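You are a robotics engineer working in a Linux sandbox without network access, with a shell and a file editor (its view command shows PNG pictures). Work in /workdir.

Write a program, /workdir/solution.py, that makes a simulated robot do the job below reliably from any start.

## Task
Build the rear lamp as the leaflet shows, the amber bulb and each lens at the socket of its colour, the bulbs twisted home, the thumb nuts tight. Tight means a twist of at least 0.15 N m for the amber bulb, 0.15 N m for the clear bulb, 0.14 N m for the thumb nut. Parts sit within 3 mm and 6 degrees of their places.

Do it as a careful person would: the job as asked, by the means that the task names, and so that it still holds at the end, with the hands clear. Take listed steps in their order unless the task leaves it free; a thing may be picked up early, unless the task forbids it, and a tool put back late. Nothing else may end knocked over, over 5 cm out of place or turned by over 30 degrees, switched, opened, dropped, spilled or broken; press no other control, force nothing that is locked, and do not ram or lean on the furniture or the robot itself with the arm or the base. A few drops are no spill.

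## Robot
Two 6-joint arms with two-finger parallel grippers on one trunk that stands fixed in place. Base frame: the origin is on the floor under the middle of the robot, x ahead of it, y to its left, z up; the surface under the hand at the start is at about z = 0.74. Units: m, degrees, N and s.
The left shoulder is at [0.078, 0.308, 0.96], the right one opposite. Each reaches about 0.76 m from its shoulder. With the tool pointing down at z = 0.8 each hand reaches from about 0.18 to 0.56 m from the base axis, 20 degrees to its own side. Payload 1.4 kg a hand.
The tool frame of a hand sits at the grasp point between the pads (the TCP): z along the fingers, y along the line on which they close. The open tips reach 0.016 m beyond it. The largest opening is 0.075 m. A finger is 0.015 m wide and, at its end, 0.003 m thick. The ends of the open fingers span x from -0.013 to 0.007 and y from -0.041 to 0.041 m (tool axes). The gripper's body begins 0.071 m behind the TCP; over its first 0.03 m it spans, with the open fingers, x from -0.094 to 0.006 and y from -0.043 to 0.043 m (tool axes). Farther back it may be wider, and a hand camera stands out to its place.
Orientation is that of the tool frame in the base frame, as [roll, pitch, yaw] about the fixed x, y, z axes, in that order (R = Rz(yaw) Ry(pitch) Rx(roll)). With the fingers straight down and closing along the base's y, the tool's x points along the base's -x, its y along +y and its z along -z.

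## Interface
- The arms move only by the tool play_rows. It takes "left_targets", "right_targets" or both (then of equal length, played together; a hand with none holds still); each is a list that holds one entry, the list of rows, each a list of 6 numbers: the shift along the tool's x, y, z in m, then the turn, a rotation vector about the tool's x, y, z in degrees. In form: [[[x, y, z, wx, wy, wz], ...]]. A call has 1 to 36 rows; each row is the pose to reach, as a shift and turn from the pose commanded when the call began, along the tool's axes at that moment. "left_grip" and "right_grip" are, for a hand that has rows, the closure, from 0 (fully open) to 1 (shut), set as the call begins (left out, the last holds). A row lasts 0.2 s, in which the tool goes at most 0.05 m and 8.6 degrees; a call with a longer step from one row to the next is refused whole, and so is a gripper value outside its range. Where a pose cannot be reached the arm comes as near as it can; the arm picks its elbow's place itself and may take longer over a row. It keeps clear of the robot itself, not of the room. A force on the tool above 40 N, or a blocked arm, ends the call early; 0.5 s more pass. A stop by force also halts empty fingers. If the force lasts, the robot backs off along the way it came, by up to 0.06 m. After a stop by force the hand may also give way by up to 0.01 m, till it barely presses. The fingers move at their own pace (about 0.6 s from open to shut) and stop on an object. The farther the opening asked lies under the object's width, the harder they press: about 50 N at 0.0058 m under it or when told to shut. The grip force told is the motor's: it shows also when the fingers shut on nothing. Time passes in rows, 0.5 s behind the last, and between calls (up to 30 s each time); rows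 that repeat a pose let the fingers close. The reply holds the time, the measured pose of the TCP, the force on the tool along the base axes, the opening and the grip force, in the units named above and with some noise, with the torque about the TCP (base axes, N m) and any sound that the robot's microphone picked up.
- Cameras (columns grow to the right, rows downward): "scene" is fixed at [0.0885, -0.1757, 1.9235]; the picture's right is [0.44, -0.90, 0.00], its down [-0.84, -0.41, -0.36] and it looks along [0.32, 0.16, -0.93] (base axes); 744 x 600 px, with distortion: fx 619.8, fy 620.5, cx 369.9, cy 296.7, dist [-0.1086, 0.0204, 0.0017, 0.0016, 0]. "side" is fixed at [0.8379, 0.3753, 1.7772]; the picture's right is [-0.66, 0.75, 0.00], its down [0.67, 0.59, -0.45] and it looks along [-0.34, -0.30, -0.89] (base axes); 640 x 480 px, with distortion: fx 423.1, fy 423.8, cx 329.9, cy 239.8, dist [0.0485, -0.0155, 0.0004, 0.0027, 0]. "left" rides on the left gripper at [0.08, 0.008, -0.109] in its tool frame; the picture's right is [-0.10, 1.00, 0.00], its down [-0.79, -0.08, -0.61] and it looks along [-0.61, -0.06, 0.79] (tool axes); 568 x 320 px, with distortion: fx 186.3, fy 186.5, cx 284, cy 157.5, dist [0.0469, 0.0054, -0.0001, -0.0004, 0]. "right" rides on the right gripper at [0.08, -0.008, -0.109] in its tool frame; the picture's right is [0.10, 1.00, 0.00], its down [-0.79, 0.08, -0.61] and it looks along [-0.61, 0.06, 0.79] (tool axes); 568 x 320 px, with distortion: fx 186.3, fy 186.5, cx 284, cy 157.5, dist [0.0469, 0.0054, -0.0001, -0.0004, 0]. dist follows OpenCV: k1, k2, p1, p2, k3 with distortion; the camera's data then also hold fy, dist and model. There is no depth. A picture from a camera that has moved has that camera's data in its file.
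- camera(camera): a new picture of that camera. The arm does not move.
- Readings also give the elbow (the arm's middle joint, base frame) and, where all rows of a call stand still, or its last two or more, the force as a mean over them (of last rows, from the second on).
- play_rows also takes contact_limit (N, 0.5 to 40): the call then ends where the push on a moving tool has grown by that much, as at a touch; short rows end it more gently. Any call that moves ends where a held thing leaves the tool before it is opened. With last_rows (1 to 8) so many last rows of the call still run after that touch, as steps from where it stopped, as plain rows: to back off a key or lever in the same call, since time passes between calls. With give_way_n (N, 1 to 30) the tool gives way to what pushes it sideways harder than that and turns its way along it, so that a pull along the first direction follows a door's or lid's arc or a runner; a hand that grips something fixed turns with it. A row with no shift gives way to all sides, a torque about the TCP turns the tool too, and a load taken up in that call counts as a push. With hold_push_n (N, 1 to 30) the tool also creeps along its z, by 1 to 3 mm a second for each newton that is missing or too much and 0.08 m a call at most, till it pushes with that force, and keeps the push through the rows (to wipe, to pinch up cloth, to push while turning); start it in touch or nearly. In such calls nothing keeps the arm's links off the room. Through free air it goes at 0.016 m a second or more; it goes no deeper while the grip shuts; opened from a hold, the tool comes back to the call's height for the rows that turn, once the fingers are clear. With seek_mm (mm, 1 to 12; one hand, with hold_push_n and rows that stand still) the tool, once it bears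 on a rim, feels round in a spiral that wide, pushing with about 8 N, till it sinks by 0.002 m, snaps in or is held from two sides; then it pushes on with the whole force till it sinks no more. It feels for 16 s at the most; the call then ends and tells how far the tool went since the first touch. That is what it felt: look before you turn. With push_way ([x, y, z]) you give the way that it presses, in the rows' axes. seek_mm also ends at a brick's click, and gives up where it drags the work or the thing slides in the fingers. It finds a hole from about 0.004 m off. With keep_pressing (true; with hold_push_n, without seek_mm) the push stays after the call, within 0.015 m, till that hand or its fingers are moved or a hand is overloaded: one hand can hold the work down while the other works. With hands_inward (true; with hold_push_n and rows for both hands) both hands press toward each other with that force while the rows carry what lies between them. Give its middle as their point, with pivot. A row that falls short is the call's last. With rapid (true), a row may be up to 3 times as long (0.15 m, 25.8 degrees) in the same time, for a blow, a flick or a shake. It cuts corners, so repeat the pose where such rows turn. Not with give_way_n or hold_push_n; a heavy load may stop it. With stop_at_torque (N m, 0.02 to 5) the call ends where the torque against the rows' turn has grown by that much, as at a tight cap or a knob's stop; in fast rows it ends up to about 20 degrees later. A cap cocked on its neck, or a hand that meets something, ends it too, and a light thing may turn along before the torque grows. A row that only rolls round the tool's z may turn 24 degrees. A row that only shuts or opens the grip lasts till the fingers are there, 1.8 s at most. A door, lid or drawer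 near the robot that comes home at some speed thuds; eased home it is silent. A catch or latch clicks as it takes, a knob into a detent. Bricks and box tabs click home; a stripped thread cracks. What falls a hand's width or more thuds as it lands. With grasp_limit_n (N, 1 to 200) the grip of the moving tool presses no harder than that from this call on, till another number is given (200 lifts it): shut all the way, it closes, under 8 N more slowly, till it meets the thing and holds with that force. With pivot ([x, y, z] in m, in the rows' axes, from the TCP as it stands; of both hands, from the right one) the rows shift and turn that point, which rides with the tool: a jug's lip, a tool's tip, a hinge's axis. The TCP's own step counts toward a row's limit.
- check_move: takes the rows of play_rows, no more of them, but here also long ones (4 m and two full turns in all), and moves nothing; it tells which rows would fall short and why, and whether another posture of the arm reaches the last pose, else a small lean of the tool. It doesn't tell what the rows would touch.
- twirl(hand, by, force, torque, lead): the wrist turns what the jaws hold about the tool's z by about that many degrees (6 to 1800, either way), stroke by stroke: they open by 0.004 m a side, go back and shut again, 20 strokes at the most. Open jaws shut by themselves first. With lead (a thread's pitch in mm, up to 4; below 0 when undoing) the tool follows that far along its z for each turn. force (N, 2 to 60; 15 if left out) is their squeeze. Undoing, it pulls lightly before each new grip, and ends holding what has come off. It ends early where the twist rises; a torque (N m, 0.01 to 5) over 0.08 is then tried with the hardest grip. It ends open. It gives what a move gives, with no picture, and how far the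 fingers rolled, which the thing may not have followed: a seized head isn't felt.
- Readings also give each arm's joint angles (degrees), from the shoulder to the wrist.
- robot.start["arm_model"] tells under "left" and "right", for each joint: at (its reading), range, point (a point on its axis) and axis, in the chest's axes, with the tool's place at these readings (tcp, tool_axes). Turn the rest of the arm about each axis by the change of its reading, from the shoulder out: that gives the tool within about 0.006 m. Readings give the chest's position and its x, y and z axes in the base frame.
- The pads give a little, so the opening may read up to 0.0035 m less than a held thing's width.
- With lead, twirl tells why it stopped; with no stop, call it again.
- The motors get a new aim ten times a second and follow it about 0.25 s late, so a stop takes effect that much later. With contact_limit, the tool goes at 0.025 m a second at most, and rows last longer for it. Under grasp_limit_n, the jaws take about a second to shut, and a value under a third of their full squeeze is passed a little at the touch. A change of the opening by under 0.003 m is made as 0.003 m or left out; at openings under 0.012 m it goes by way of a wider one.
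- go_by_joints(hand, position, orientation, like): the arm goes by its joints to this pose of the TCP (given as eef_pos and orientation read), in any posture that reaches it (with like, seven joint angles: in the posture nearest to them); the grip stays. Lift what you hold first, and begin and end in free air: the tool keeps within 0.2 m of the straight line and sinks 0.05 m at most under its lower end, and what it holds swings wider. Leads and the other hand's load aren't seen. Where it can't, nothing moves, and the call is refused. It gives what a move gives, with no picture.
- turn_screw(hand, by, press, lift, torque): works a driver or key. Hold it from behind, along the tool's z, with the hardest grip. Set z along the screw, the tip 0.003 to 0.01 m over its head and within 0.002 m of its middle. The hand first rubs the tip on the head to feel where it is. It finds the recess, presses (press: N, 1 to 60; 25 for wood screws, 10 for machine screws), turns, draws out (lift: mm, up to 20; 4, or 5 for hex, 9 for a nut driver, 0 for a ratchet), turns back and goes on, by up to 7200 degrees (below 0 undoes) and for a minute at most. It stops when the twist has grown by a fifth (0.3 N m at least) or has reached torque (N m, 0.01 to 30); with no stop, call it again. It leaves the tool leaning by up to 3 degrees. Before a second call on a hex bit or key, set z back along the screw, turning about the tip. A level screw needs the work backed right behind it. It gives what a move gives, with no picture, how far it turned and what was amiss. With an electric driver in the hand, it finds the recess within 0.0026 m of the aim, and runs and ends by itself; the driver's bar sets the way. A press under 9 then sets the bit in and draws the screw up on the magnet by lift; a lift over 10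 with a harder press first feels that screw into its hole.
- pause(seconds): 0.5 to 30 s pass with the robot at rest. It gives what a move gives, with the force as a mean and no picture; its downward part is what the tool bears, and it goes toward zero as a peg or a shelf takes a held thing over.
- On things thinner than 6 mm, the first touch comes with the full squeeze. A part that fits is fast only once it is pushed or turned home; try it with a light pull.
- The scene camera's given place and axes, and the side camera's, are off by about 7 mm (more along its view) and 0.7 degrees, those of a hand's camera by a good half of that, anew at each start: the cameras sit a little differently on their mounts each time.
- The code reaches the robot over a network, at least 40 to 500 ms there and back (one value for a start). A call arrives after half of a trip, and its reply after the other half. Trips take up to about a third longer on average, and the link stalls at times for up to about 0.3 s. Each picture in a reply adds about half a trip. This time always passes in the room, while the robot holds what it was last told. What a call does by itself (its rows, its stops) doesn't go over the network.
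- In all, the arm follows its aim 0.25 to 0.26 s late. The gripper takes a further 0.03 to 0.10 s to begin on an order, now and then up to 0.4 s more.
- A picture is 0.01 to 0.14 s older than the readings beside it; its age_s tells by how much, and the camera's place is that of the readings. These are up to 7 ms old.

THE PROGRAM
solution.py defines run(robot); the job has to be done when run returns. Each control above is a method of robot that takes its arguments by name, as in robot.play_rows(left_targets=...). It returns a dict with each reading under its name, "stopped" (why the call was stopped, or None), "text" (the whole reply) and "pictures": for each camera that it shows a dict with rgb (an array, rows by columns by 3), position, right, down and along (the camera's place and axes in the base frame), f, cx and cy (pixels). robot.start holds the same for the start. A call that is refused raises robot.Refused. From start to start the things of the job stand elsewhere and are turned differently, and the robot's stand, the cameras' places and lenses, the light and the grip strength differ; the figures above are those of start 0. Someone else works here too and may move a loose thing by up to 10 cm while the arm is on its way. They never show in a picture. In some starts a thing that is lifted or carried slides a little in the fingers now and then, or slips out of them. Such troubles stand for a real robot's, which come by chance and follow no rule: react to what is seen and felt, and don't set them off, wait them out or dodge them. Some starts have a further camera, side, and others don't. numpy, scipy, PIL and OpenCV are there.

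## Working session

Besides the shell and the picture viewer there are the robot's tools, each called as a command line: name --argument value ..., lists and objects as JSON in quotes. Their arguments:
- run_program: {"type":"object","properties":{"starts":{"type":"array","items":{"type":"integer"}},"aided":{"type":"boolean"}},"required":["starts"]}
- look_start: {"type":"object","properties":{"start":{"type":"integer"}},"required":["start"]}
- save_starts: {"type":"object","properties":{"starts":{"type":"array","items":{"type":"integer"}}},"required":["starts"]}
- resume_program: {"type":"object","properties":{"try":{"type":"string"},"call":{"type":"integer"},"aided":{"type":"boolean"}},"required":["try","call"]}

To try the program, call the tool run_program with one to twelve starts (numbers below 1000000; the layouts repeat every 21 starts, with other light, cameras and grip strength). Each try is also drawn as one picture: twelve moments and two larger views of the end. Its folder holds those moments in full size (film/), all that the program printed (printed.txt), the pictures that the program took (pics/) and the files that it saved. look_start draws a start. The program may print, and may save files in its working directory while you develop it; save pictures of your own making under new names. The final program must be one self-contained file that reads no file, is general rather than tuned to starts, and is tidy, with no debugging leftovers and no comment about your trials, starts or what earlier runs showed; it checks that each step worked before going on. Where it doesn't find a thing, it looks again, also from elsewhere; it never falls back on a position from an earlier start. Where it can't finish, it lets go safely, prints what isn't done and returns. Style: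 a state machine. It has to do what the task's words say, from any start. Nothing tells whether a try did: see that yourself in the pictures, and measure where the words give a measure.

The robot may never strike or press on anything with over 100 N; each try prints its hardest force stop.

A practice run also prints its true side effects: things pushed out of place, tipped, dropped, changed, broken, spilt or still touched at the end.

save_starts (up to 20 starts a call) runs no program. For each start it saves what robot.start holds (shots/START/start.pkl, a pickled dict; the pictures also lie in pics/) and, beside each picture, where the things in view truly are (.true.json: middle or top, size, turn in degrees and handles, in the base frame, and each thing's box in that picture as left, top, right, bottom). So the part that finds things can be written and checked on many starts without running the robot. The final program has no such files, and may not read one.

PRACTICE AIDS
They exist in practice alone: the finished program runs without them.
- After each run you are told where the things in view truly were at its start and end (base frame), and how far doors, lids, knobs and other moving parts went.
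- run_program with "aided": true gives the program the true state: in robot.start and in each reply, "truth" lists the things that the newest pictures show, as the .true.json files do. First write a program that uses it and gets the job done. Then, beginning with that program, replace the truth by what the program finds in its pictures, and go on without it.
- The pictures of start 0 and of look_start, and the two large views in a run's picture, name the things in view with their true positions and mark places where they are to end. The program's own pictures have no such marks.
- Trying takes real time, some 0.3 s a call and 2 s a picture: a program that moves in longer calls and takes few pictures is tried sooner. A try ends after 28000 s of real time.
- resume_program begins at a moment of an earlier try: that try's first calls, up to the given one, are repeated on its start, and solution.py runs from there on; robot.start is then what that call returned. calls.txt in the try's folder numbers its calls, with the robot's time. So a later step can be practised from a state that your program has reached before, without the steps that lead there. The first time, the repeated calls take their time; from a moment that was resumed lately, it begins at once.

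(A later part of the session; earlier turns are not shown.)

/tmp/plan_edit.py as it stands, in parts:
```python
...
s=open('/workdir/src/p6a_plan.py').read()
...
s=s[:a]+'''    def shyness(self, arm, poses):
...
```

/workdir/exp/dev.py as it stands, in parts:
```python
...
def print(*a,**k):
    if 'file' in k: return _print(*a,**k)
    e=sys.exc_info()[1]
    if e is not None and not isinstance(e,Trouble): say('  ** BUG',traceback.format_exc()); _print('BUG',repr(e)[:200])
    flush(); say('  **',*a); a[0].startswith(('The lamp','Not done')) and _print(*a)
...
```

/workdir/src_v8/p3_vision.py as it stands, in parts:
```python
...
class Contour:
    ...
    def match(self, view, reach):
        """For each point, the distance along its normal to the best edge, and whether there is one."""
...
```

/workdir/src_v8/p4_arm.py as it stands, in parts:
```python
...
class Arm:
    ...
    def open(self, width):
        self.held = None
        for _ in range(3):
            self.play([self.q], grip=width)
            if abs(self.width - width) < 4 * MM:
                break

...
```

```bash
cd /workdir; cat > t44.py <<'EOF'
import glob,re,numpy as np,collections
D=collections.defaultdict(list)
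for f in sorted(glob.glob('runs/07[0479]_*/trace.txt')):
    rows=[]
    for l in open(f):
        m=re.match(r'(\d+) (\w) (\w+) (\w+) tcp \[(.*?)\] inH \[(.*?)\] lag\s+w (\S+) (\S+) \[(.*?)\]',l)
        if m: rows.append((int(m[1]),m[3],m[4],np.array(m[5].split(),float),np.array(m[6].split(),float),float(m[7]),float(m[8]),np.array(m[9].split(),float)))
    for a,b in zip(rows,rows[1:]):
        if b[2]=='rise' and b[6]>8 and b[5]>8:
            D[(a[2],round(b[5]/4)*4 if b[5]<28 else 52 if b[5]<55 else 58)].append((round(b[3][2]-a[3][2],1),b[7][2],f[5:16],b[0]))
for k,v in sorted(D.items()):
    z=np.array([x[0] for x in v]); F=np.array([x[1] for x in v])
    print(k,len(v),np.percentile(z,[0,5,50,100]).round(1),np.percentile(F,[0,5,50,100]).round(1),sorted(v)[:2])
EOF
python3 t44.py | cut -c1-230
cat > t45.py <<'EOF'
import glob,re,numpy as np
out=[]
for f in sorted(glob.glob('runs/07[0479]_*/log.txt')):
    on=False
    for l in open(f):
        if l.startswith('FIT') and 'bulb' in l: on=True; s=[]; ez=0; name=f[5:16]+l.split()[-2]
        elif on:
            m=re.search(r'bulb\?? [^|]*?e\[(-?\d+),(-?\d+),(-?\d+)\]',l)
            if m: ez=int(m[3])
            if l.startswith('  unsure'): s.append('|')
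            if l.startswith('  stir'): s.append(l.split(']')[0].split()[-1])
            if l.startswith('  release'): s.append('R'+l.split(']')[0].split()[-1])
            if l[0]!=' ': on=False; out.append((name,ez,s))
ez=np.array([o[1] for o in out]); print(len(out),dict(zip(*map(np.ndarray.tolist,np.unique(ez,return_counts=True)))))
for o in out:
    if len(o[2])>2: print(o[0],'ez',o[1],*o[2])
EOF
python3 t45.py
```

```text
('fit', 52) 34 [ 8.1 10.9 17.2 22.5] [-3.8 -3.4 -2.7 -1.6] [(np.float64(8.1), np.float64(-2.3), '070_start36', 99), (np.float64(10.7), np.float64(-1.6), '070_start26', 172)]
('go', 24) 2 [45.4 45.4 45.4 45.5] [-3.3 -3.2 -2.8 -2.3] [(np.float64(45.4), np.float64(-3.3), '077_start48', 274), (np.float64(45.5), np.float64(-2.3), '077_start48', 267)]
('hook_in', 52) 2 [20.3 20.4 21.  21.7] [-2.7 -2.7 -2.5 -2.3] [(np.float64(20.3), np.float64(-2.3), '074_start34', 100), (np.float64(21.7), np.float64(-2.7), '074_start34', 94)]
('leeway', 20) 6 [15.6 15.8 18.  19.5] [-3.5 -3.3 -2.4 -1.3] [(np.float64(15.6), np.float64(-3.5), '079_start44', 700), (np.float64(16.6), np.float64(-2.5), '077_start40', 555)]
('pick_up', 12) 10 [34.9 35.  40.8 45.2] [-4.4 -4.3 -3.6 -2.6] [(np.float64(34.9), np.float64(-3.4), '079_start46', 588), (np.float64(35.2), np.float64(-3.4), '079_start46', 562)]
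('pick_up', 16) 33 [29.7 32.5 38.5 46.3] [-4.8 -4.4 -3.7 -1.8] [(np.float64(29.7), np.float64(-3.8), '074_start34', 582), (np.float64(32.1), np.float64(-3.7), '070_start22', 569)]
('pick_up', 20) 87 [37.3 40.1 46.8 52.2] [-4.  -3.8 -2.8 -1.7] [(np.float64(37.3), np.float64(-3.3), '079_start46', 424), (np.float64(37.4), np.float64(-3.0), '074_start41', 380)]
('pick_up', 24) 139 [39.8 42.3 47.5 52.5] [-4.9 -3.8 -2.8 -1.5] [(np.float64(39.8), np.float64(-2.7), '079_start46', 363), (np.float64(39.9), np.float64(-3.6), '079_start56', 438)]
('pick_up', 52) 130 [37.8 42.6 46.8 54.4] [-4.1 -3.5 -2.8 -1.5] [(np.float64(37.8), np.float64(-2.6), '070_start20', 78), (np.float64(40.9), np.float64(-2.9), '070_start22', 188)]
('pick_up', 58) 101 [38.9 39.8 44.2 51.3] [-3.8 -3.5 -2.9 -1.4] [(np.float64(38.9), np.float64(-2.4), '079_start43', 491), (np.float64(39.0), np.float64(-2.0), '070_start22', 494)]
('rise', 24) 2 [53.2 53.3 54.4 55.7] [-2.9 -2.8 -2.4 -1.8] [(np.float64(53.2), np.float64(-2.9), '077_start48', 269), (np.float64(55.7), np.float64(-1.8), '077_start48', 276)]
('still_holds', 24) 4 [31.2 33.4 46.8 48.4] [-5.8 -5.4 -2.6 -2.1] [(np.float64(31.2), np.float64(-5.8), '079_start78', 275), (np.float64(46.2), np.float64(-2.1), '079_start56', 278)]
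('still_holds', 52) 11 [38.1 38.3 47.6 51. ] [-3.2 -3.  -2.3 -1. ] [(np.float64(38.1), np.float64(-1.0), '074_start41', 144), (np.float64(38.5), np.float64(-1.3), '077_start39', 150)]
('still_holds', 58) 4 [47.8 47.9 48.7 49.2] [-3.4 -3.4 -3.2 -2.5] [(np.float64(47.8), np.float64(-3.3), '077_start48', 520), (np.float64(48.6), np.float64(-3.4), '077_start48', 543)]
('stir', 20) 1 [5.2 5.2 5.2 5.2] [-2.4 -2.4 -2.4 -2.4] [(np.float64(5.2), np.float64(-2.4), '070_start36', 507)]
('stir', 24) 18 [ 4.6  5.4 10.8 13.9] [-5.6 -3.6 -2.7 -1.5] [(np.float64(4.6), np.float64(-2.4), '070_start63', 250), (np.float64(5.6), np.float64(-5.6), '079_start78', 273)]
('stir', 58) 3 [ 3.3  4.1 11.5 13. ] [-2.8 -2.8 -2.4 -2.2] [(np.float64(3.3), np.float64(-2.8), '070_start36', 393), (np.float64(11.5), np.float64(-2.4), '079_start55', 434)]
98 {-5: 1, -4: 1, -3: 1, -2: 5, -1: 20, 0: 29, 1: 19, 2: 12, 3: 9, 6: 1}
070_start22@291 ez 0 | 6.4 R1.9
070_start26@242 ez 1 | 5.1 4.9 R0.9
070_start26@305 ez -2 | 3.3 R-1.5
070_start26@362 ez -1 | 6.8 4.6 2.9 R-0.3
070_start29@234 ez 0 | 3. 4.9 R0.1
070_start29@278 ez 0 | 6.1 2.6 3.4 R0.
070_start36@192 ez 0 | 5.5 3.3 R0.2
070_start36@276 ez 0 | 5.2 R0.9
070_start63@211 ez -1 | 5.2 6. | 5.2 5.4 | 5.5 6.2
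070_start63@237 ez -1 | 5.3 4.8 | 4.5 3.6 | 4.8 3.8 | 4. 3.2 5.8 R0.9
070_start63@384 ez -1 | 4.4 R-0.8
074_start27@256 ez 0 | 4.7 R1.3
074_start27@326 ez 2 | 8.7 7.7 3.5 R4.
074_start30@356 ez 2 | 7.2 R3.4
074_start34@277 ez 1 | 4.6 3.4 R1.2
074_start34@337 ez -1 | 3.4 5.4 R0.6
074_start41@192 ez -2 | 4.9 R-1.2
074_start41@336 ez 0 | 3. 4.8 R-0.2
074_start57@243 ez 3 | 7.4 3.8 R2.3
074_start57@283 ez 2 | 6.9 R1.8
077_start24@176 ez -1 | 4.4 R0.4
077_start24@275 ez 1 | 6.7 R2.9
077_start28@237 ez 1 | 6. 3.1 R1.3
077_start32@328 ez 1 | 5.2 R1.9
077_start33@251 ez -1 | 5.9 R-0.8
077_start33@312 ez 0 | 6.1 4.8 R-0.8
077_start33@379 ez -1 | 3.4 R-0.3
077_start37@262 ez 0 | 4.8 2.9 R0.3
077_start37@323 ez 3 | 8.4 R3.3
077_start37@386 ez -3 | 5.5 2.9 R-1.1
077_start39@240 ez 0 | 4.7 R0.
077_start40@230 ez -1 | 4.2 5.1 R0.1
077_start40@277 ez -1 | 4.9 2.8 2.5 R-1.5
077_start48@376 ez 0 | 7.6 7.8 R1.
077_start84@176 ez 1 | 5.9 R1.8
077_start84@293 ez 0 | 4.5 2.9 R1.2
079_start43@288 ez 1 | 7. 5.5 R-0.2
079_start44@216 ez -2 | 4. R-0.3
079_start44@256 ez 0 | 6.5 2.9 R1.5
079_start44@322 ez 3 | 8.2 R3.5
079_start46@248 ez 0 | 4. 2.7 R-0.
079_start46@316 ez 3 | 8.9 9.3 | 6.5 R2.1
079_start50@273 ez 2 | 7.8 5.9 R1.4
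079_start50@314 ez 0 | 5.8 5.1 R-0.4
079_start51@266 ez 3 | 8.7 R2.8
079_start51@317 ez 0 | 4.5 R-0.6
079_start51@360 ez 1 | 7.8 R1.7
079_start52@308 ez 0 | 6.5 R0.4
079_start55@196 ez -4 | 2.8 5.3 4.1 R-2.
079_start55@310 ez 1 | 5.5 R0.8
079_start56@249 ez -1 | 5.2 5.4 | 5.4 3.9 | 4.5 4.4
079_start56@279 ez -5 | 4.1 4.8 | 2.8 6.5 5.6 | 2.8 6.8 6.2 | 5.7 5.1 | 5.7 5.5
079_start56@397 ez 2 | 7. 3.4 R2.6
079_start56@454 ez 2 | 8.8 3.5 R2.1
079_start59@199 ez -1 | 2.6 6.3 2.6 R-0.
079_start59@304 ez 1 | 8.2 6.8 R1.7
079_start78@191 ez 1 | 3.2 R1.
079_start78@241 ez 6 | 3.5 3.6 | 3.3 3.5 | 11. 10.3 4.3 3.7
```

```bash
cd /workdir; awk '/^FETCH amber bulb @2[23]/{p=1} p' runs/079_start56/log.txt | head -62 | cut -c1-170; awk '$1>=249 && $1<=300' runs/079_start56/trace.txt | cut -c1-120 | sed 's/lag  //'
```

```text
FETCH amber bulb @231 t502
  pick amber bulb [380.7 237.  751.2] left cost 3.1 lean 37 pitch 45 -> [420.4 -26.5 756.3]
  L236 amber bulb 0.77~0.78/73e[3,2,0]t82/83
  L238 amber bulb 0.61>0.81/73e[3,-1,0]t82/83
FETCH amber bulb @239 t522
  pick amber bulb [381.4 233.8 751.1] left cost 3.4 lean 38 pitch 45 -> [420.5 -26.4 756.3]
  L241 housing 0.73/200e[4,3,0] | amber bulb 0.78~0.81/74e[4,-1,0]t82/84
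  L243 housing 0.70/171e[4,3,0] | amber bulb 0.71~0.78/72e[4,0,0]t82/84
  settled [-0.6 -0.7 -0. ] 0
  shut 23.9 28.3 z20
  L249 amber bulb 0.55~0.62/40e[5,-2,1]t82/86
FIT amber bulb @249 t535
  L251 housing 0.84/347e[3,3,0] | amber bulb 0.61/39e[0,6,-1]t22/1
  unsure [0.9 0.8] z 1.4 major 17 sight 16 -0.98 tool y -52
  L253 housing 0.85/470e[3,3,0] | amber bulb 0.55~0.64/39e[0,7,-1]t23/1
  settled [-0.1  0.5 -1.4] 3
  stir [ 0.7 -1.6  5.2] [-0.8  0.5  3.3]
  stir [ 1.8 -2.6  5.4] [-1.2  7.4  2.2]
  unsure [0.9 0.8] z 1.5 major 20 sight 18 -0.98 tool y -52
  L262 housing 0.81/463e[4,5,0] | amber bulb 0.57~0.75/39e[1,9,-2]t23/1
  settled [-0.4  0.2 -0.9] 2
  stir [ 1.4 -2.   5.4] [-0.4  0.9  4.7]
  stir [0.8 0.2 3.9] [-2.6  6.9  3.2]
  unsure [0.9 0.8] z 1.5 major 20 sight 17 -0.98 tool y -52
  L270 housing 0.83/473e[3,4,0] | amber bulb 0.64/39e[0,8,-1]t23/1
  settled [ 0.3 -0.3 -1. ] 2
  stir [ 2.4 -1.6  4.5] [ 0.7 -0.8  3.5]
  stir [ 1.8 -2.8  4.4] [-1.7  6.5  1.7]
  ** fit: the amber bulb does not go in
RECOVER amber bulb @276 t595
  shut 23.9 27.8 z83
  L279 amber bulb 0.67/39e[-1,6,-2]t23/0
FIT amber bulb @279 t598
  L282 housing 0.84~0.85/372e[4,3,0] | amber bulb 0.71/39e[8,1,-3]t23/1
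  unsure [0.9 0.8] z 1.7 major 33 sight -135 -0.98 tool y 158
  settled [ 0.8 -0.1 -2. ] 0
  L284 housing 0.82/443e[4,3,0] | amber bulb 0.70/39e[8,1,-3]t23/1
  stir [ 2.4 -1.6  4.1] [-5.8  1.1  3.1]
  stir [ 0.6 -2.5  4.8] [-4.2  2.   1.3]
  unsure [0.9 0.8] z 1.7 major 28 sight -138 -0.98 tool y 158
  L290 housing 0.84/440e[2,1,0] | amber bulb 0.73/38e[6,-1,-4]t24/1
  settled [ 0.2 -0.1 -0.2] 2
  stir [ 0.7 -1.3  2.8] [1.  0.9 1.8]
  stir [-0.5 -2.6  6.5] [-5.4  1.8  3.2]
  stir [-1.1 -2.4  5.6] [-5.4  1.3  1.9]
  unsure [1.  0.8] z 1.7 major 31 sight -141 -0.98 tool y 157
  L300 housing 0.80/447e[2,2,0] | amber bulb 0.75/38e[7,0,-5]t24/1
  settled [-0.1  0.7 -1. ] 3
  stir [-1.3 -2.2  2.8] [-3.5  2.3  1.9]
  stir [-2.1 -1.8  6.8] [-5.   1.9  3.9]
  stir [-2.5 -2.   6.2] [-5.9  2.4  2.9]
  unsure [1.  0.8] z 1.7 major 29 sight -147 -0.98 tool y 157
  L311 housing 0.81/443e[1,1,0] | amber bulb 0.67/38e[6,0,-4]t25/1
  settled [-0.   0.8 -1.9] 1
  stir [ 1.2 -1.4  5.7] [-1.8  3.5  4.1]
  stir [ 0.8 -1.4  5.1] [-4.5  2.7  3.5]
  unsure [1.  0.8] z 1.7 major 34 sight -141 -0.98 tool y 158
  L319 housing 0.79/428e[2,2,0] | amber bulb 0.75/38e[7,0,-5]t24/0
  settled [-0.3 -0.6 -0.2] 1
  stir [ 1.2 -4.5  5.7] [-2.5  1.2  3.8]
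  stir [ 1.1 -3.7  5.5] [-7.   2.4  1.9]
  ** fit: the amber bulb does not go in
250 l travel go tcp [415.6 -29.7 115.4] inH [73.8  0.2 70.6] w 23.9 28.5 [-1.9  6.   1.4] 0.03
252 l glide fit tcp [416.6 -30.9  80.2] inH [72.2 -1.5 35.2] w 23.9 27.6 [0.5 0.  2.8] 0.02
254 l settle feel_in tcp [415.3 -29.5  79.4] inH [74.8 -1.2 34.2] w 23.9 28.4 [ 1.3 -0.4  0.5] -0.03
255 l settle feel_in tcp [415.4 -31.2  82.3] inH [73.  -0.8 37.2] w 23.9 28.0 [-0.1  2.   2.2] -0.04
256 l settle feel_in tcp [414.4 -30.2  79.7] inH [74.3 -0.2 34.6] w 23.9 28.3 [0.2 0.2 1.7] -0.01
257 l sink feel_in tcp [414.1 -31.2  70.9] inH [73.4  0.4 25.8] w 23.9 27.8 [-0.8  0.5  3.3] -0.01
258 l slide stir tcp [415.1 -32.3  71. ] inH [71.7 -0.7 25.9] w 23.9 28.3 [-1.2  7.4  2.2] -0.05
259 l slide stir tcp [414.7 -32.6  70.9] inH [71.4 -0.2 25.8] w 23.9 28.8 [-1.6  6.1  2.1] 0.02
260 l glide rise tcp [413.6 -32.3  84. ] inH [72.5  1.1 38.9] w 23.9 28.2 [ 1.   0.2 -2.5] -0.06
261 l glide fit tcp [414.2 -32.6  83.8] inH [71.9  0.7 38.7] w 23.9 28.0 [-3.9  4.7  3.3] 0.03
263 l settle feel_in tcp [412.7 -31.6  81.6] inH [72.1  2.2 36.1] w 23.9 28.1 [-0.1  0.5  1.7] -0.06
264 l settle feel_in tcp [411.9 -29.9  80.7] inH [74.4  2.6 35.2] w 23.9 28.3 [-0.2  3.4  1.5] -0.03
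265 l sink feel_in tcp [412.6 -31.   71.5] inH [72.6  2.1 26. ] w 23.9 28.0 [-0.4  0.9  4.7] -0.04
266 l slide stir tcp [411.9 -28.9  70. ] inH [75.1  1.9 24.5] w 23.9 28.8 [-2.6  6.9  3.2] -0.02
267 l slide stir tcp [411.6 -28.8  70.3] inH [75.5  2.2 24.8] w 23.9 27.9 [-2.7  6.8  2.7] -0.01
268 l glide rise tcp [410.9 -29.5  83.8] inH [74.7  3.4 38.3] w 23.9 28.3 [ 0.7 -1.9 -2.7] -0.1
269 l glide fit tcp [412.  -31.3  83. ] inH [72.8  3.2 37.4] w 23.9 27.8 [-3.2  6.8  1.8] 0.01
271 l settle feel_in tcp [417.  -30.9  83.2] inH [71.4 -1.9 37.4] w 23.9 28.1 [0.3 0.6 2.3] -0.04
272 l settle feel_in tcp [417.3 -28.9  80.8] inH [73.5 -2.8 35. ] w 23.9 27.8 [ 0.2 -0.7  2.7] -0.05
273 l sink feel_in tcp [418.2 -29.2  70.8] inH [72.7 -3.9 25.1] w 23.9 28.5 [ 0.7 -0.8  3.5] -0.03
274 l slide stir tcp [417.7 -30.4  70.7] inH [71.5 -3.1 25. ] w 23.9 28.4 [-1.7  6.5  1.7] -0.05
275 l slide stir tcp [416.9 -31.2  69.7] inH [70.9 -2.1 24. ] w 23.9 27.6 [-1.7  6.   0.7] -0.01
276 l glide rise tcp [415.9 -30.9  83.6] inH [71.6 -1.  37.8] w 23.9 28.4 [ 1.2 -0.9 -2.1] -0.05
277 l shut still_holds tcp [415.7 -30.5  83.1] inH [70.6  6.4 82.7] w 23.9 27.8 [ 0.5  0.1 -0.2] 0.0
278 l glide rise tcp [414.6 -30.1 129.3] inH [73.2  0.1 83.6] w 23.9 28.9 [ 0.  -0.3 -2.1] -0.04
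280 l travel go tcp [344.2  22.9 118.2] inH [123.7  44.8  77.7] w 23.9 28.0 [ 0.2 -0.9  0.7] -0.05
281 l travel go tcp [423.6 -20.  116.1] inH [72.9  0.5 69.8] w 23.9 28.4 [-0.8 -0.5  1.9] -0.07
283 l glide fit tcp [426.  -20.5  82.1] inH [73.9 -1.7 35.3] w 23.9 28.6 [-5.9  0.6  1.7] 0.04
285 l sink feel_in tcp [426.5 -21.1  71.7] inH [72.5 -1.7 24.6] w 23.9 28.3 [-5.8  1.1  3.1] 0.04
286 l slide stir tcp [424.6 -21.9  72.3] inH [71.8  1.2 25.4] w 23.9 28.2 [-4.2  2.   1.3] -0.02
287 l slide stir tcp [425.9 -21.6  71.8] inH [72.1 -0.5 24.8] w 23.9 28.6 [-6.3  2.3  2.1] -0.04
288 l glide rise tcp [426.8 -21.3  83. ] inH [72.9 -1.3 35.9] w 23.9 28.2 [ 0.   0.7 -2.7] 0.01
289 l glide fit tcp [427.3 -21.5  83. ] inH [72.3 -1.9 35.9] w 23.9 28.0 [ 5.6 -0.5 -1.8] -0.06
291 l settle feel_in tcp [424.7 -18.5  82.8] inH [77.3 -2.5 35.2] w 23.9 27.6 [1.  0.9 1.2] -0.02
292 l settle feel_in tcp [422.6 -20.1  83.3] inH [76.4 -0.2 35.7] w 23.9 28.0 [-0.6  0.5  1.7] -0.06
293 l sink feel_in tcp [422.  -20.2  70.9] inH [76.2  0.7 23.3] w 23.9 28.2 [1.  0.9 1.8] -0.03
294 l slide stir tcp [420.  -21.1  70.3] inH [75.4  3.5 22.8] w 23.9 28.3 [-6.8  2.1  1.1] -0.06
295 l sink feel_in tcp [420.7 -21.5  69.6] inH [74.7  3.  22.1] w 23.9 28.3 [-5.4  1.8  3.2] -0.04
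296 l slide stir tcp [420.1 -21.3  68.7] inH [75.1  3.5 21.3] w 23.9 27.8 [-5.4  1.3  1.9] -0.01
297 l slide stir tcp [420.6 -21.3  69.5] inH [75.1  3.  22. ] w 23.9 28.2 [-6.5  3.6  3.6] -0.04
298 l glide rise tcp [420.8 -20.1  81.6] inH [76.8  2.1 34. ] w 23.9 27.6 [ 1.5  0.6 -2.6] 0.0
299 l glide fit tcp [422.  -20.7  84.9] inH [75.8  0.9 37.3] w 23.9 28.2 [-3.5  1.7  0.9] 0.01
```

```bash
cd /workdir; awk '/pick reflector \[7/{p=1} p' runs/079_start62/log.txt | head -16 | cut -c1-170; grep -B6 -A3 -m1 "w 5\.\| w 4\." runs/079_start62/trace.txt | cut -c1-130; echo; awk '/^FETCH/{p=1} p' runs/079_start50/log.txt | head -75 | cut -c1-200; grep -n "REFLECTOR\b\|REFLECTOR_WALL\|^FINGER\|^TIP\|^JOINT\|def gripper_cloud" -A1 src/p1_geom.py src/p2_shapes.py | cut -c1-200
```

```text
  pick reflector [712.3  14.9 755.7] right cost 14.9 lean 60 pitch 60 -> [584. -80. 740.]
  L120 seal 0.76/376e[-1,1,0] | refl 0.58~0.58/225e[-3,2,0]
  L122 seal? 0.52/324e[-1,1,0] | refl? 0.25>0.29/98e[-3,2,0]
  L124 seal 0.79/390e[-1,1,0] | refl 0.57~0.56/228e[-3,2,0]
  settled [ 1.  -0.   1.5] 4
  shut 4.9 51.3 z41
  ** fetch: the grip on the reflector is 5 mm wide
RECOVER reflector @131 t292
SURVEY reflector @133 t295
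INSPECT reflector @133 t295
  L136 refl 0.23>0.70/145e[-11,2,0]
FETCH reflector @136 t301
  ** fetch: there is no way to bring the reflector to its seat
RECOVER reflector @136 t301
SURVEY reflector @138 t308
INSPECT reflector @138 t308
123 r glide rise tcp [704.3   9.3 106.4] inH [-41.5 243.5 106.4] lag  w 62.9 0.1 [-0.8 -0.2 -3.4] -0.08
125 r glide pick_up tcp [705.8   8.7  41.2] inH [-40.9 245.1  41.2] lag  w 62.9 0.1 [-9.8 -4.1  2. ] 0.0
126 r settle pick_up tcp [708.7  10.1  47.1] inH [-42.2 248.1  47.1] lag  w 62.9 0.1 [-4.3 -1.9  2.1] 0.08
127 r settle pick_up tcp [704.8   8.5  41.4] inH [-40.7 244.1  41.4] lag  w 62.9 0.2 [-9.4 -5.1  2.7] 0.09
128 r settle pick_up tcp [705.4  10.1  42.5] inH [-42.3 244.8  42.5] lag  w 62.9 0.1 [-5.6 -2.9  2.3] 0.04
129 r settle pick_up tcp [704.2  10.   39.9] inH [-42.2 243.6  39.8] lag  w 62.9 0.0 [-6.1 -2.9  2.1] 0.07
130 r shut pick_up tcp [704.7   9.8  40.5] inH [-42.1 244.1  40.5] lag  w 4.9 52.0 [1.2 0.9 0.4] -0.01
131 r shut pick_up tcp [704.7  10.   40.9] inH [-42.2 244.1  40.9] lag  w 4.9 51.3 [-0.9  0.1 -0.8] 0.03
132 r open recover tcp [704.7  10.1  41.1] inH [-42.4 244.1  41.1] lag  w 19.1 0.1 [ 0.2 -0.4 -0.2] 0.0
133 r glide rise tcp [708.5  12.1  97.9] inH [-44.1 247.9  97.9] lag  w 19.1 0.1 [ 3.6  1.7 -3. ] 0.06

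FETCH reflector @79 t190
  pick reflector [331.6 336.1 756. ] left cost 1.8 lean 5 pitch 5 -> [456.3  59.8 751. ]
  L86 housing 0.90/158e[0,-2,0] | seal 0.78/159e[0,-2,0] | refl? 0.20/120e[77,32,21]t0/56 | refl 0.79~0.78/255e[0,-2,0]
  L88 housing 0.85/150e[0,-2,0] | refl? 0.29/135e[77,32,21]t0/56 | refl 0.76~0.76/273e[0,-2,0]
  settled [ 0.8 -0.2  1. ] 0
  shut 52.7 54.2 z38
  L93 refl 0.70/223e[0,-2,-1]
FIT reflector @93 t224
  L95 seal 0.98/314e[0,-2,0] | housing 0.92/343e[0,-2,0] | refl 0.68/223e[-1,-2,0]t1/0
  unsure [0.9 0.8] z 0.5 major -21 sight -9 -0.84 tool y 86
  L97 seal 0.98/276e[0,-2,0] | housing 0.86/341e[0,-2,0] | refl 0.62/223e[0,-2,0]t1/1
  settled [-0.2  1.  -0.1] 3
  release reflector off [ 1.3 -1.2  2.5] tilt 0.6 F [0.8 0.7 2.6]
CHECK reflector @107 t257
  seated 0.90 d0.9 [ 0.9 -0.1 -0.1] t0
  astray 0.70 d7.2 [1.2 2.4 4.5] t3
  L110 housing 0.90/420e[0,-3,0] | refl 0.90~0.70/187e[-1,-3,0]
FETCH reflector @110 t260
  pick reflector [696.5 277.5 755.9] left cost 2.6 lean 40 pitch 40 -> [436. 524. 740.]
  L115 refl 0.54>0.64/217e[1,-1,0]
  L117 refl 0.60~0.63/209e[1,-1,0]
  settled [ 0.9 -0.4  2.3] 2
  shut 52.4 53.7 z41
  L124 refl 0.67/164e[0,-4,2]
  L126 seal 0.98/417e[0,-2,0] | refl 0.66/168e[0,-3,0]t1/1
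  release reflector off [0.  0.  0.5] tilt 0.4 F [-0.9 -0.7  4.1]
  L130 seal 0.96/417e[0,-3,0] | refl 0.63~0.63/223e[-1,-3,0]
FETCH reflector @130 t303
  pick reflector [437.8 524.5 756. ] left cost 1.8 lean 5 pitch 5 -> [414.4  -2.2 751.2]
  L132 seal 0.99/386e[0,-3,0] | refl 0.68~0.66/252e[-1,-3,0]
  L134 seal 0.93/341e[0,-3,0] | refl 0.71~0.71/273e[-1,-3,0]
  settled [ 0.   0.8 -0.6] 1
  shut 52.6 53.6 z37
  L140 refl 0.70/215e[-1,-1,1]t1/1
FIT reflector @140 t327
  L142 housing 0.83/366e[0,-3,0] | refl 0.59~0.61/212e[0,-3,0]t2/1
  unsure [0.9 0.8] z 0.5 major 107 sight -76 -0.83 tool y 16
  L144 housing 0.78/385e[0,-3,0] | refl 0.53~0.50/214e[0,-2,0]t1/1
  settled [ 0.6 -0.7 -1. ] 1
  release reflector off [0.1 1.2 1.3] tilt 0.2 F [ 0.  -0.9  5.8]
CHECK reflector @152 t358
  seated 0.85 d0.6 [-0.3 -0.3 -0.3] t1
  astray 0.84 d2.0 [-0.6 -1.3 -1.1] t1
  L155 housing 0.90/499e[0,-3,0] | refl 0.85~0.84/193e[0,-3,0]
FETCH reflector @155 t361
  pick reflector [408.5 368.4 776.7] left cost 3.0 lean 13 pitch 45 -> [373.6 521.6 743.1]
  L158 refl? 0.30>0.63/59e[-72,68,13]t0/56
  L160 seal 1.00/170e[0,-3,0] | refl? 0.27>0.65/54e[-71,68,13]t0/56
  ** fetch: the reflector is not where it was
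RECOVER reflector @161 t392
SURVEY reflector @162 t393
INSPECT reflector @162 t393
  L164 seal 0.99/319e[-1,-3,0] | refl 0.33>0.72/63e[-52,74,-3]t0/65
FETCH reflector @164 t396
  pick reflector [427.8 374.4 761.1] left cost 4.2 lean 10 pitch 55 -> [373.6 521.6 743.1]
  L167 refl? 0.37>0.56/70e[-52,74,-3]t0/65
  L169 refl? 0.27>0.50/143e[-52,74,-3]t0/65
  ** fetch: the reflector is not where it was
RECOVER reflector @170 t434
SURVEY reflector @171 t435
INSPECT reflector @171 t435
  L173 seal 0.99/428e[-1,-3,0] | refl? 0.39>0.66/64e[-52,74,-3]t0/65
  L175 seal 0.97/348e[-1,-3,0] | refl? 0.44>0.61/61e[-52,74,-3]t0/65
  L177 seal 1.00/202e[-1,-3,0] | refl 0.72~0.57/59e[-54,74,-3]t0/64
FETCH reflector @177 t459
  pick reflector [425.6 374.4 761.1] left cost 4.3 lean 9 pitch 55 -> [373.6 521.6 743.1]
  L182 refl 0.43>0.63/76e[-56,70,12]t0/69
FETCH reflector @183 t487
  pick reflector [423.7 369.9 776.2] left cost 5.4 lean 16 pitch 55 -> [373.6 521.6 743.1]
  L185 refl 0.42~0.58/94e[-57,70,13]t0/69
  L187 refl 0.42~0.53/108e[-58,70,13]t0/69
  settled [1.6 0.4 0.5] 0
  shut 0.0 40.8 z53
  ** fetch: the grip on the reflector is 0 mm wide
RECOVER reflector @190 t516
src/p1_geom.py:130:JOINT_LOW = rad([-145, -85, 21, -85, -85, -115])
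src/p1_geom.py:131:JOINT_HIGH = rad([145, 115, 170, 86, 85, 115])
src/p1_geom.py-132-OPENING = 0.075
--
src/p2_shapes.py:146:REFLECTOR = Lathe(BOWL, bore=BORE, rings=RIM + [(11.2, 1, DARK, True), (13.4, 2, DARK, False)])
src/p2_shapes.py:147:REFLECTOR_WALL = Lathe(BOWL, ANY, clear=True)
src/p2_shapes.py-148-SEAL = Slab(306, 80, 25, 2, BLUE, openings(27.2, BLUE, 7, BLUE))
--
src/p2_shapes.py:158:FITTED = {REFLECTOR: Lathe(BOWL, bore=BORE, rings=[(24.4, 31.3, BRIGHT, True), (27, 31.3, SHINY, False)])}
src/p2_shapes.py-159-SEALED = {HOUSING: Slab(306, 80, 25, 30, DARK, fillet=3, covered=True),
src/p2_shapes.py:160:          REFLECTOR: Lathe(BOWL, rings=[(27, 31.3, BLUE, True)]),
src/p2_shapes.py-161-          SEAL: Slab(306, 80, 25, 2, BLUE),
--
src/p2_shapes.py:170:FINGER = np.array([(16, -7, 2.2), (8, -13, 3.8), (0, -19, 6), (-10, -28, 8.5), (-20, -38, 11), (-30, -47, 14.5),
src/p2_shapes.py-171-                   (-40, -57, 18.5), (-50, -72, 24), (-58, -94, 28), (-71, -94, 28)]) * MM
src/p2_shapes.py:172:FINGER_FRONT = 6.5 * MM
src/p2_shapes.py:173:TIP = np.array([(FINGER_FRONT, 0, FINGER[0, 0]), (FINGER[0, 1], 0, FINGER[0, 0])])
src/p2_shapes.py-174-
--
src/p2_shapes.py:182:def gripper_cloud(millimetres):
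src/p2_shapes.py-183-    """Points on fingers, body and camera in the tool frame, at an opening."""
```

```bash
cd /workdir; awk '/^FETCH/{exit} 1' runs/079_start50/log.txt | cut -c1-420 | sed -n '3p;12,45p'; awk '/@190 t516/{p=1} p' runs/079_start50/log.txt | head -42 | cut -c1-200; sed -n '/^class Sighting/,/^class Belief/p' src/p3_vision.py
```

```text
  survey scene [ 290. -586.  590.] leaflet  | housing e[4,16,0] | seal e[1,7,0] | bezel e[1,18,0] | reflector block  | bulb block  | red lens e[3,20,0] | amber lens e[4,26,0] | clear lens e[-2,15,0] | reflector e[4,10,0] | reflector e[4,11,0] | reflector e[72,41,0] | thumb nut e[4,21,0] | thumb nut e[3,16,0] | amber bulb e[3,12,0]t82/82 | clear bulb e[2,12,0]t82/82 | clear bulb e[84,-57,-18]t0/82
  survey scene [ 286. -606.  586.] leaflet  | housing e[1,5,0] | seal e[-1,3,0] | bezel e[3,1,0] | reflector block  | bulb block  | red lens e[2,7,0] | amber lens e[3,10,0] | clear lens e[-3,0,0] | reflector e[3,4,0] | reflector e[-1,3,0] | reflector e[68,34,0] | thumb nut e[2,4,0] | thumb nut e[0,3,0] | amber bulb e[-2,3,0]t82/82 | clear bulb e[-2,4,0]t82/82 | clear bulb e[81,-64,-18]t0/82
SURVEY  @28 t62
INSPECT housing @28 t62
  L31 housing 0.96/242e[1,5,0]
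INSPECT thumb nut @31 t70
  L33 housing 0.93/128e[1,4,0] | nut 1.00/39e[1,4,0]
INSPECT red lens @33 t73
  L35 housing 0.88/267e[1,4,0] | red lens 0.83~0.83/148e[2,3,0]
INSPECT clear lens @35 t75
  L37 red lens 0.83/129e[2,3,0] | clear lens 0.73~0.74/145e[4,3,0]
INSPECT amber lens @37 t78
  L39 red lens 0.82/170e[1,3,0] | clear lens 0.80/181e[3,2,0] | amber lens 0.84~0.84/147e[2,1,0]
INSPECT thumb nut @39 t80
  L41 red lens 0.84/146e[2,3,0] | amber lens 0.89/97e[3,1,0] | clear lens 0.80/69e[3,2,0] | nut 1.00/38e[1,1,0]
INSPECT bezel @41 t83
  L43 bezel 0.87~0.90/340e[1,2,0]
INSPECT clear bulb @43 t86
  L47 housing 0.86/225e[1,3,0] | clear bulb 0.70~0.73/77e[0,1,0]t82/82
INSPECT amber bulb @47 t99
  L49 housing 0.88/77e[0,3,0] | amber bulb 0.87~0.88/54e[1,2,0]t82/82
INSPECT reflector @49 t104
  L51 refl 0.67~0.68/271e[0,3,0] | refl? 0.25>0.65/61e[69,33,0]
INSPECT reflector @51 t109
  L53 refl? 0.44/275e[-2,2,0] | refl 0.28>0.75/72e[75,36,21]t0/56
INSPECT clear bulb @53 t119
  L55 housing 0.86/142e[-2,2,0] | refl? 0.09/167e[75,36,21]t0/56 | clear bulb? 0.29>0.46/78e[80,-66,-18]t0/82
  L57 refl? 0.55/196e[-1,-1,0] | refl? 0.13/217e[76,32,21]t0/56 | clear bulb 0.34>0.63/67e[77,-56,-18]t0/82
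INSPECT seal @57 t139
  L59 seal 0.99/523e[0,-2,0]
INSPECT reflector @59 t148
  L63 refl 0.65~0.68/157e[-1,-3,0]
HAUL reflector @63 t153
  pull 0.138 [-77.8  77.8]
  L66 housing 0.89/218e[-1,-2,0]
RECOVER reflector @190 t516
SURVEY reflector @192 t520
INSPECT reflector @192 t520
  L195 seal 1.00/195e[-1,-3,0] | refl? 0.19>0.63/58e[-59,70,13]t0/69
  L197 seal 0.99/413e[-1,-3,0] | refl? 0.41>0.67/63e[-59,70,13]t0/69
  L199 seal 0.98/339e[-1,-3,0] | refl 0.62>0.72/92e[-57,81,12]t0/68
FETCH reflector @199 t541
  pick reflector [423.1 380.8 775.6] left cost 5.9 lean 36 pitch 63 -> [386.  514.  753.3]
  ** fetch: the reflector cannot be gripped where it seems to be
RECOVER reflector @199 t541
SURVEY reflector @201 t559
  survey scene [ 284. -616.  576.] leaflet  | reflector block  | bulb block  | reflector e[0,-6,-8]
INSPECT reflector @203 t564
  L206 housing 0.79/108e[0,-4,0] | seal 0.99/431e[-1,-3,0] | refl 0.57~0.65/201e[0,-6,-8]
FETCH reflector @206 t571
  pick reflector [480.2 294.4 755.9] left cost 1.9 lean 10 pitch 10 -> [373.7 -64.3 751.3]
  L209 seal 0.98/326e[-1,-3,0] | refl 0.48~0.67/203e[-1,-5,-8]
  L211 seal 0.97/312e[-1,-3,0] | refl 0.49~0.72/219e[-2,-5,-8]
  settled [ 0.4 -0.4  0.5] 0
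  shut 51.8 53.3 z38
  L216 refl 0.43>0.71/194e[1,-3,0]t1/2
FIT reflector @216 t606
  ** fit: there is no way to bring the reflector to its seat
RECOVER reflector @216 t606
  shut 51.8 54.4 z86
  L219 seal 0.75/263e[-1,-3,0] | refl 0.72/195e[-1,-3,-1]t1/2
FIT reflector @219 t610
  ** fit: there is no way to bring the reflector to its seat
RECOVER reflector @219 t610
  shut 51.8 53.6 z134
  L221 seal 0.75/262e[-1,-3,0] | refl 0.68/195e[-1,-3,-1]t1/2
  L223 seal 0.97/361e[-1,-3,0] | refl 0.70/197e[-1,-3,-1]t2/0
  release reflector off [0.  0.  0.2] tilt 0.2 F [ 0.8 -0.1  5. ]
  L227 seal 0.97/366e[0,-3,0] | refl 0.72~0.72/255e[-2,-3,0]
SURVEY reflector @227 t622
FETCH reflector @227 t622
  pick reflector [431.4 512.  756.1] left cost 1.9 lean 10 pitch 10 -> [373.1 -63.5 751.3]
  L229 seal 0.96/373e[0,-3,0] | refl 0.63~0.65/250e[-1,-3,0]
  L231 seal 0.94/351e[0,-3,0] | refl 0.79~0.78/265e[-2,-3,0]
  settled [-1.4 -0.1  0.3] 0
  shut 51.8 54.4 z39
  L236 refl 0.68/203e[0,-3,0]t0/2
class Sighting:
    """A pose fitted to a picture. fit is the share of the visible contour that lies on edges, and surprise is
    the square of how far the pose lies from the expected one, in standard deviations."""

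    def __init__(self, T, information=None, fit=0.0, length=0.0, surprise=0.0):
        self.T, self.information, self.fit, self.length, self.surprise = T, information, fit, length, surprise

    def good(self, fit, length=10):
        return self.fit >= fit and self.length >= length

    def evidence(self, least_fit, handicap=0.0):
        """How much more of its contour lies on edges than would by chance."""
        return (self.fit - CHANCE_FIT - handicap) * self.length - self.surprise / 2 if self.good(least_fit) else -np.inf


def locate(view, pieces, T0, cov, others=(), size_doubt=1e-4):
    """Fits the pieces, expected at T0 with the covariance cov, to the edges of the picture."""
    T, step, window = T0, 1.0, cov
    for _ in range(2):
        contour = Contour(view, pieces, T, others)
        if len(contour.at) < 8:
            return Sighting(T0)
        d, step = coarse_search(view, contour, window)
        T = moved(T, d)
        if step < 1.5:
            break
        across = np.einsum("nk,nkj->nj", contour.normal, contour.flow)
        window = np.linalg.inv(np.linalg.inv(cov) + across.T @ across / len(across) / (1.5 * step) ** 2)
    # Two more unknowns: by how many pixels the whole outline looks fatter than it is, and by what share larger.
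    prior = np.diag(np.r_[np.zeros(6), 1 / 0.25 ** 2, 1 / size_doubt ** 2])
    prior[:6, :6] = np.linalg.inv(cov)
    looks = np.zeros(2)
    for reach in (max(3.0, 2 * round(step)), 2.5, 2.0, 2.0):
        contour = Contour(view, pieces, T, others)
        if len(contour.at) < 8:
            return Sighting(T0)
        miss, found = contour.match(view, reach)
        J = np.einsum("nk,nkj->nj", contour.normal, contour.flow)
        J = np.c_[J, np.ones(len(J)), (J[:, :3] * (contour.points - contour.points.mean(0))).sum(1)]
        length = contour.weight.sum()
        trust = contour.weight * found * min(1, 40 / length) / 0.35 ** 2
        x, start = np.r_[np.zeros(6), looks], np.r_[gap(T0, T), 0, 0]
        for _ in range(6):
            w = trust / (1 + ((miss - J @ x) / (reach / 4)) ** 2)
            data = J.T @ (J * w[:, None])
            x = np.linalg.solve(data + prior, J.T @ (w * miss) - prior @ start)
        T, looks = moved(T, x[:6]), x[6:]
    information = data[:6, :6] - data[:6, 6:] @ np.linalg.solve((data + prior)[6:, 6:], data[6:, :6])
    fit = contour.weight[found & (np.abs(miss - J @ x) < contour.tolerance)].sum() / length
    return Sighting(T, information, fit, length, gap(T0, T) @ prior[:6, :6] @ gap(T0, T))


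# ---------------------------------------------------------------- what is known

class Belief:
```

```bash
cd /workdir; sed -n '135,214p' src/p2_shapes.py; sed -n '/^def pointing_down/,/^$/p;/^def ramp/,/^$/p' src/p1_geom.py; python3 ml.py runs/079_start50 158 164 177 187 && echo ok
```

```text
                  (7, 48), (3, 49.7)], tone, seen_from=19, clear=True)


HOUSING = Slab(306, 80, 25, 30, DARK, openings(22, None), fillet=3)
SOCKET = Lathe([(11, 0), (11, 26.5)], bore=[(7.7, 0), (7.7, 26.5)],
               rings=[(11.1, 26.5, BRIGHT, False), (7.5, 26.5, BRIGHT, True)])
STUD = Lathe([(3, 33), (3, 47.5), (2, 49)], BRIGHT)
GLAND = Slab(16, 14, 2, 20)
BOWL = [(15, 0), (22, 22.9), (27, 23), (27, 32)]
BORE = [(11.5, 0), (15, 1), (22, 23), (23.5, 32)]
RIM = [(24.4, 31.3, ANY, True), (26.9, 31.3, SHINY, False)]
REFLECTOR = Lathe(BOWL, bore=BORE, rings=RIM + [(11.2, 1, DARK, True), (13.4, 2, DARK, False)])
REFLECTOR_WALL = Lathe(BOWL, ANY, clear=True)
SEAL = Slab(306, 80, 25, 2, BLUE, openings(27.2, BLUE, 7, BLUE))
BEZEL = Slab(306, 80, 25, 6, ANY, openings(30.2, ANY, 4), seen_at=4.5)
LENS = {"amber": lens_shape(WARM), "red": lens_shape(WARM), "clear": lens_shape(ANY)}
BULB = {"amber": bulb_shape(WARM), "clear": bulb_shape(ANY)}
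# A chrome cap mirrors the bench at its sides, and shows mostly by a grey stripe along its middle.
BULB_CAP = {"amber": [Lathe([(7.5, 0), (7.5, 17.5)], ANY, rings=[(7, 18, BRIGHT, False)])],
            "clear": [Lathe([(7.5, 0), (7.5, 17.5)], ANY, rings=[(7, 18, ANY, False)], clear=True)]
                     + [Lathe([(5, 2), (5, 17)], GREY)] * 2}
NUT = Lathe([(7.8, 0), (7.8, 2.95), (9.7, 3), (9.7, 13), (8.5, 14)], DARK)
# What shows reliably of these shapes in the lamp, and once the seal is on.
FITTED = {REFLECTOR: Lathe(BOWL, bore=BORE, rings=[(24.4, 31.3, BRIGHT, True), (27, 31.3, SHINY, False)])}
SEALED = {HOUSING: Slab(306, 80, 25, 30, DARK, fillet=3, covered=True),
          REFLECTOR: Lathe(BOWL, rings=[(27, 31.3, BLUE, True)]),
          SEAL: Slab(306, 80, 25, 2, BLUE),
          BEZEL: Slab(306, 80, 25, 6, ANY, seen_at=4.5)}
BULB_BLOCK = Slab(170, 40, 4, 16, WARM, [(x, 8.5, DARK) for x in (-55, 0, 55)])
REFLECTOR_BLOCK = Slab(236, 50, 6, 8, WARM)
PEG = Lathe([(11, 8), (11, 14)])
REST_SPINE, REST_BAR = Slab(244, 30, 1, 8), Slab(9, 88, 1, 17)
LEAFLET_FOOT, LEAFLET_SHEET = Slab(4, 440, 1, 2), Slab(315, 440, 1, 2)

# A finger, level by level from its tip: z, the x of its sloping back, and its thickness (mm).
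FINGER = np.array([(16, -7, 2.2), (8, -13, 3.8), (0, -19, 6), (-10, -28, 8.5), (-20, -38, 11), (-30, -47, 14.5),
                   (-40, -57, 18.5), (-50, -72, 24), (-58, -94, 28), (-71, -94, 28)]) * MM
FINGER_FRONT = 6.5 * MM
TIP = np.array([(FINGER_FRONT, 0, FINGER[0, 0]), (FINGER[0, 1], 0, FINGER[0, 0])])


def finger_corners(width, sign):
    return np.array([[(x, sign * (width / 2 + t), z) for x in (FINGER_FRONT, back) for t in (0, thick)]
                     for z, back, thick in FINGER])


@functools.cache
def gripper_cloud(millimetres):
    """Points on fingers, body and camera in the tool frame, at an opening."""
    camera = pose(rot_y(-np.arctan2(0.61, 0.79)), (0.08, 0, -0.109))
    points = [box((-94, 6), (-45, 45), (-101, -71), 15), box((-74, -14), (-30, 30), (-170, -110), 20),
              apply(camera, box((-10, 10), (-26, 26), (-21, 0), 11)), box((0, 60), (-10, 10), (-135, -120), 20)]
    for z in np.r_[16:-12:-4, -12:-72:-10] * MM:
        back, thick = (np.interp(-z, -FINGER[:, 0], FINGER[:, k]) for k in (1, 2))
        xs = np.linspace(back, FINGER_FRONT, 4 if z > -0.02 else 7)
        points.append([(x, sign * (millimetres * MM / 2 + t), z) for x in xs for t in (0, thick) for sign in (1, -1)])
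    return np.vstack(points)


class Fingers:
    """The outline that the open fingers show to their own camera, in the tool frame: up the outer edge, over the
    tip and down the inner edge, as x, distance from the pad's face and z (mm)."""
    CORNERS = np.array([(6.5, 15.1, -30), (6.5, 7.5, -12), (6.5, 5.1, 1.1), (6.5, 2.8, 14), (5.2, 3.2, 16.5),
                        (6.9, 0, 14.1), (-3.3, 0, 14.7), (-13, 0.5, 8), (-28, 1.1, -10), (-47, 2.6, -30)]) * MM
    clear = True

    def __init__(self):
        found = []
        for sign in (1, -1):
            for i, (a, b) in enumerate(itertools.pairwise((self.CORNERS + (0, OPENING / 2, 0)) * (1, sign, 1))):
                n = int(np.ceil(norm(b - a) / (2 * MM)))
                out = (1, 0, 1) if i == 4 else (0, sign if i < 4 else -sign, 0)
                points = a + np.outer((np.arange(n) + 0.5) / n, b - a)
                found.append(edge_set(points, np.tile((b - a) / n, (n, 1)), np.tile(out, (n, 1)), DARK))
        self.outline = np.vstack(found)

    def edges(self, eye):
        return self.outline


def ramp(x, low, high):
    return np.clip((x - low) / (high - low), 0, 1)

def pointing_down(yaw, lean=0.0, towards=0.0):
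    """Tool axes with the camera looking along yaw, and the fingers leant by lean towards a heading."""
    axis = np.array([np.sin(towards), -np.cos(towards), 0.0])
    return rot(axis * lean) @ rot_z(yaw) @ np.diag([-1.0, 1.0, -1.0])

ok
```

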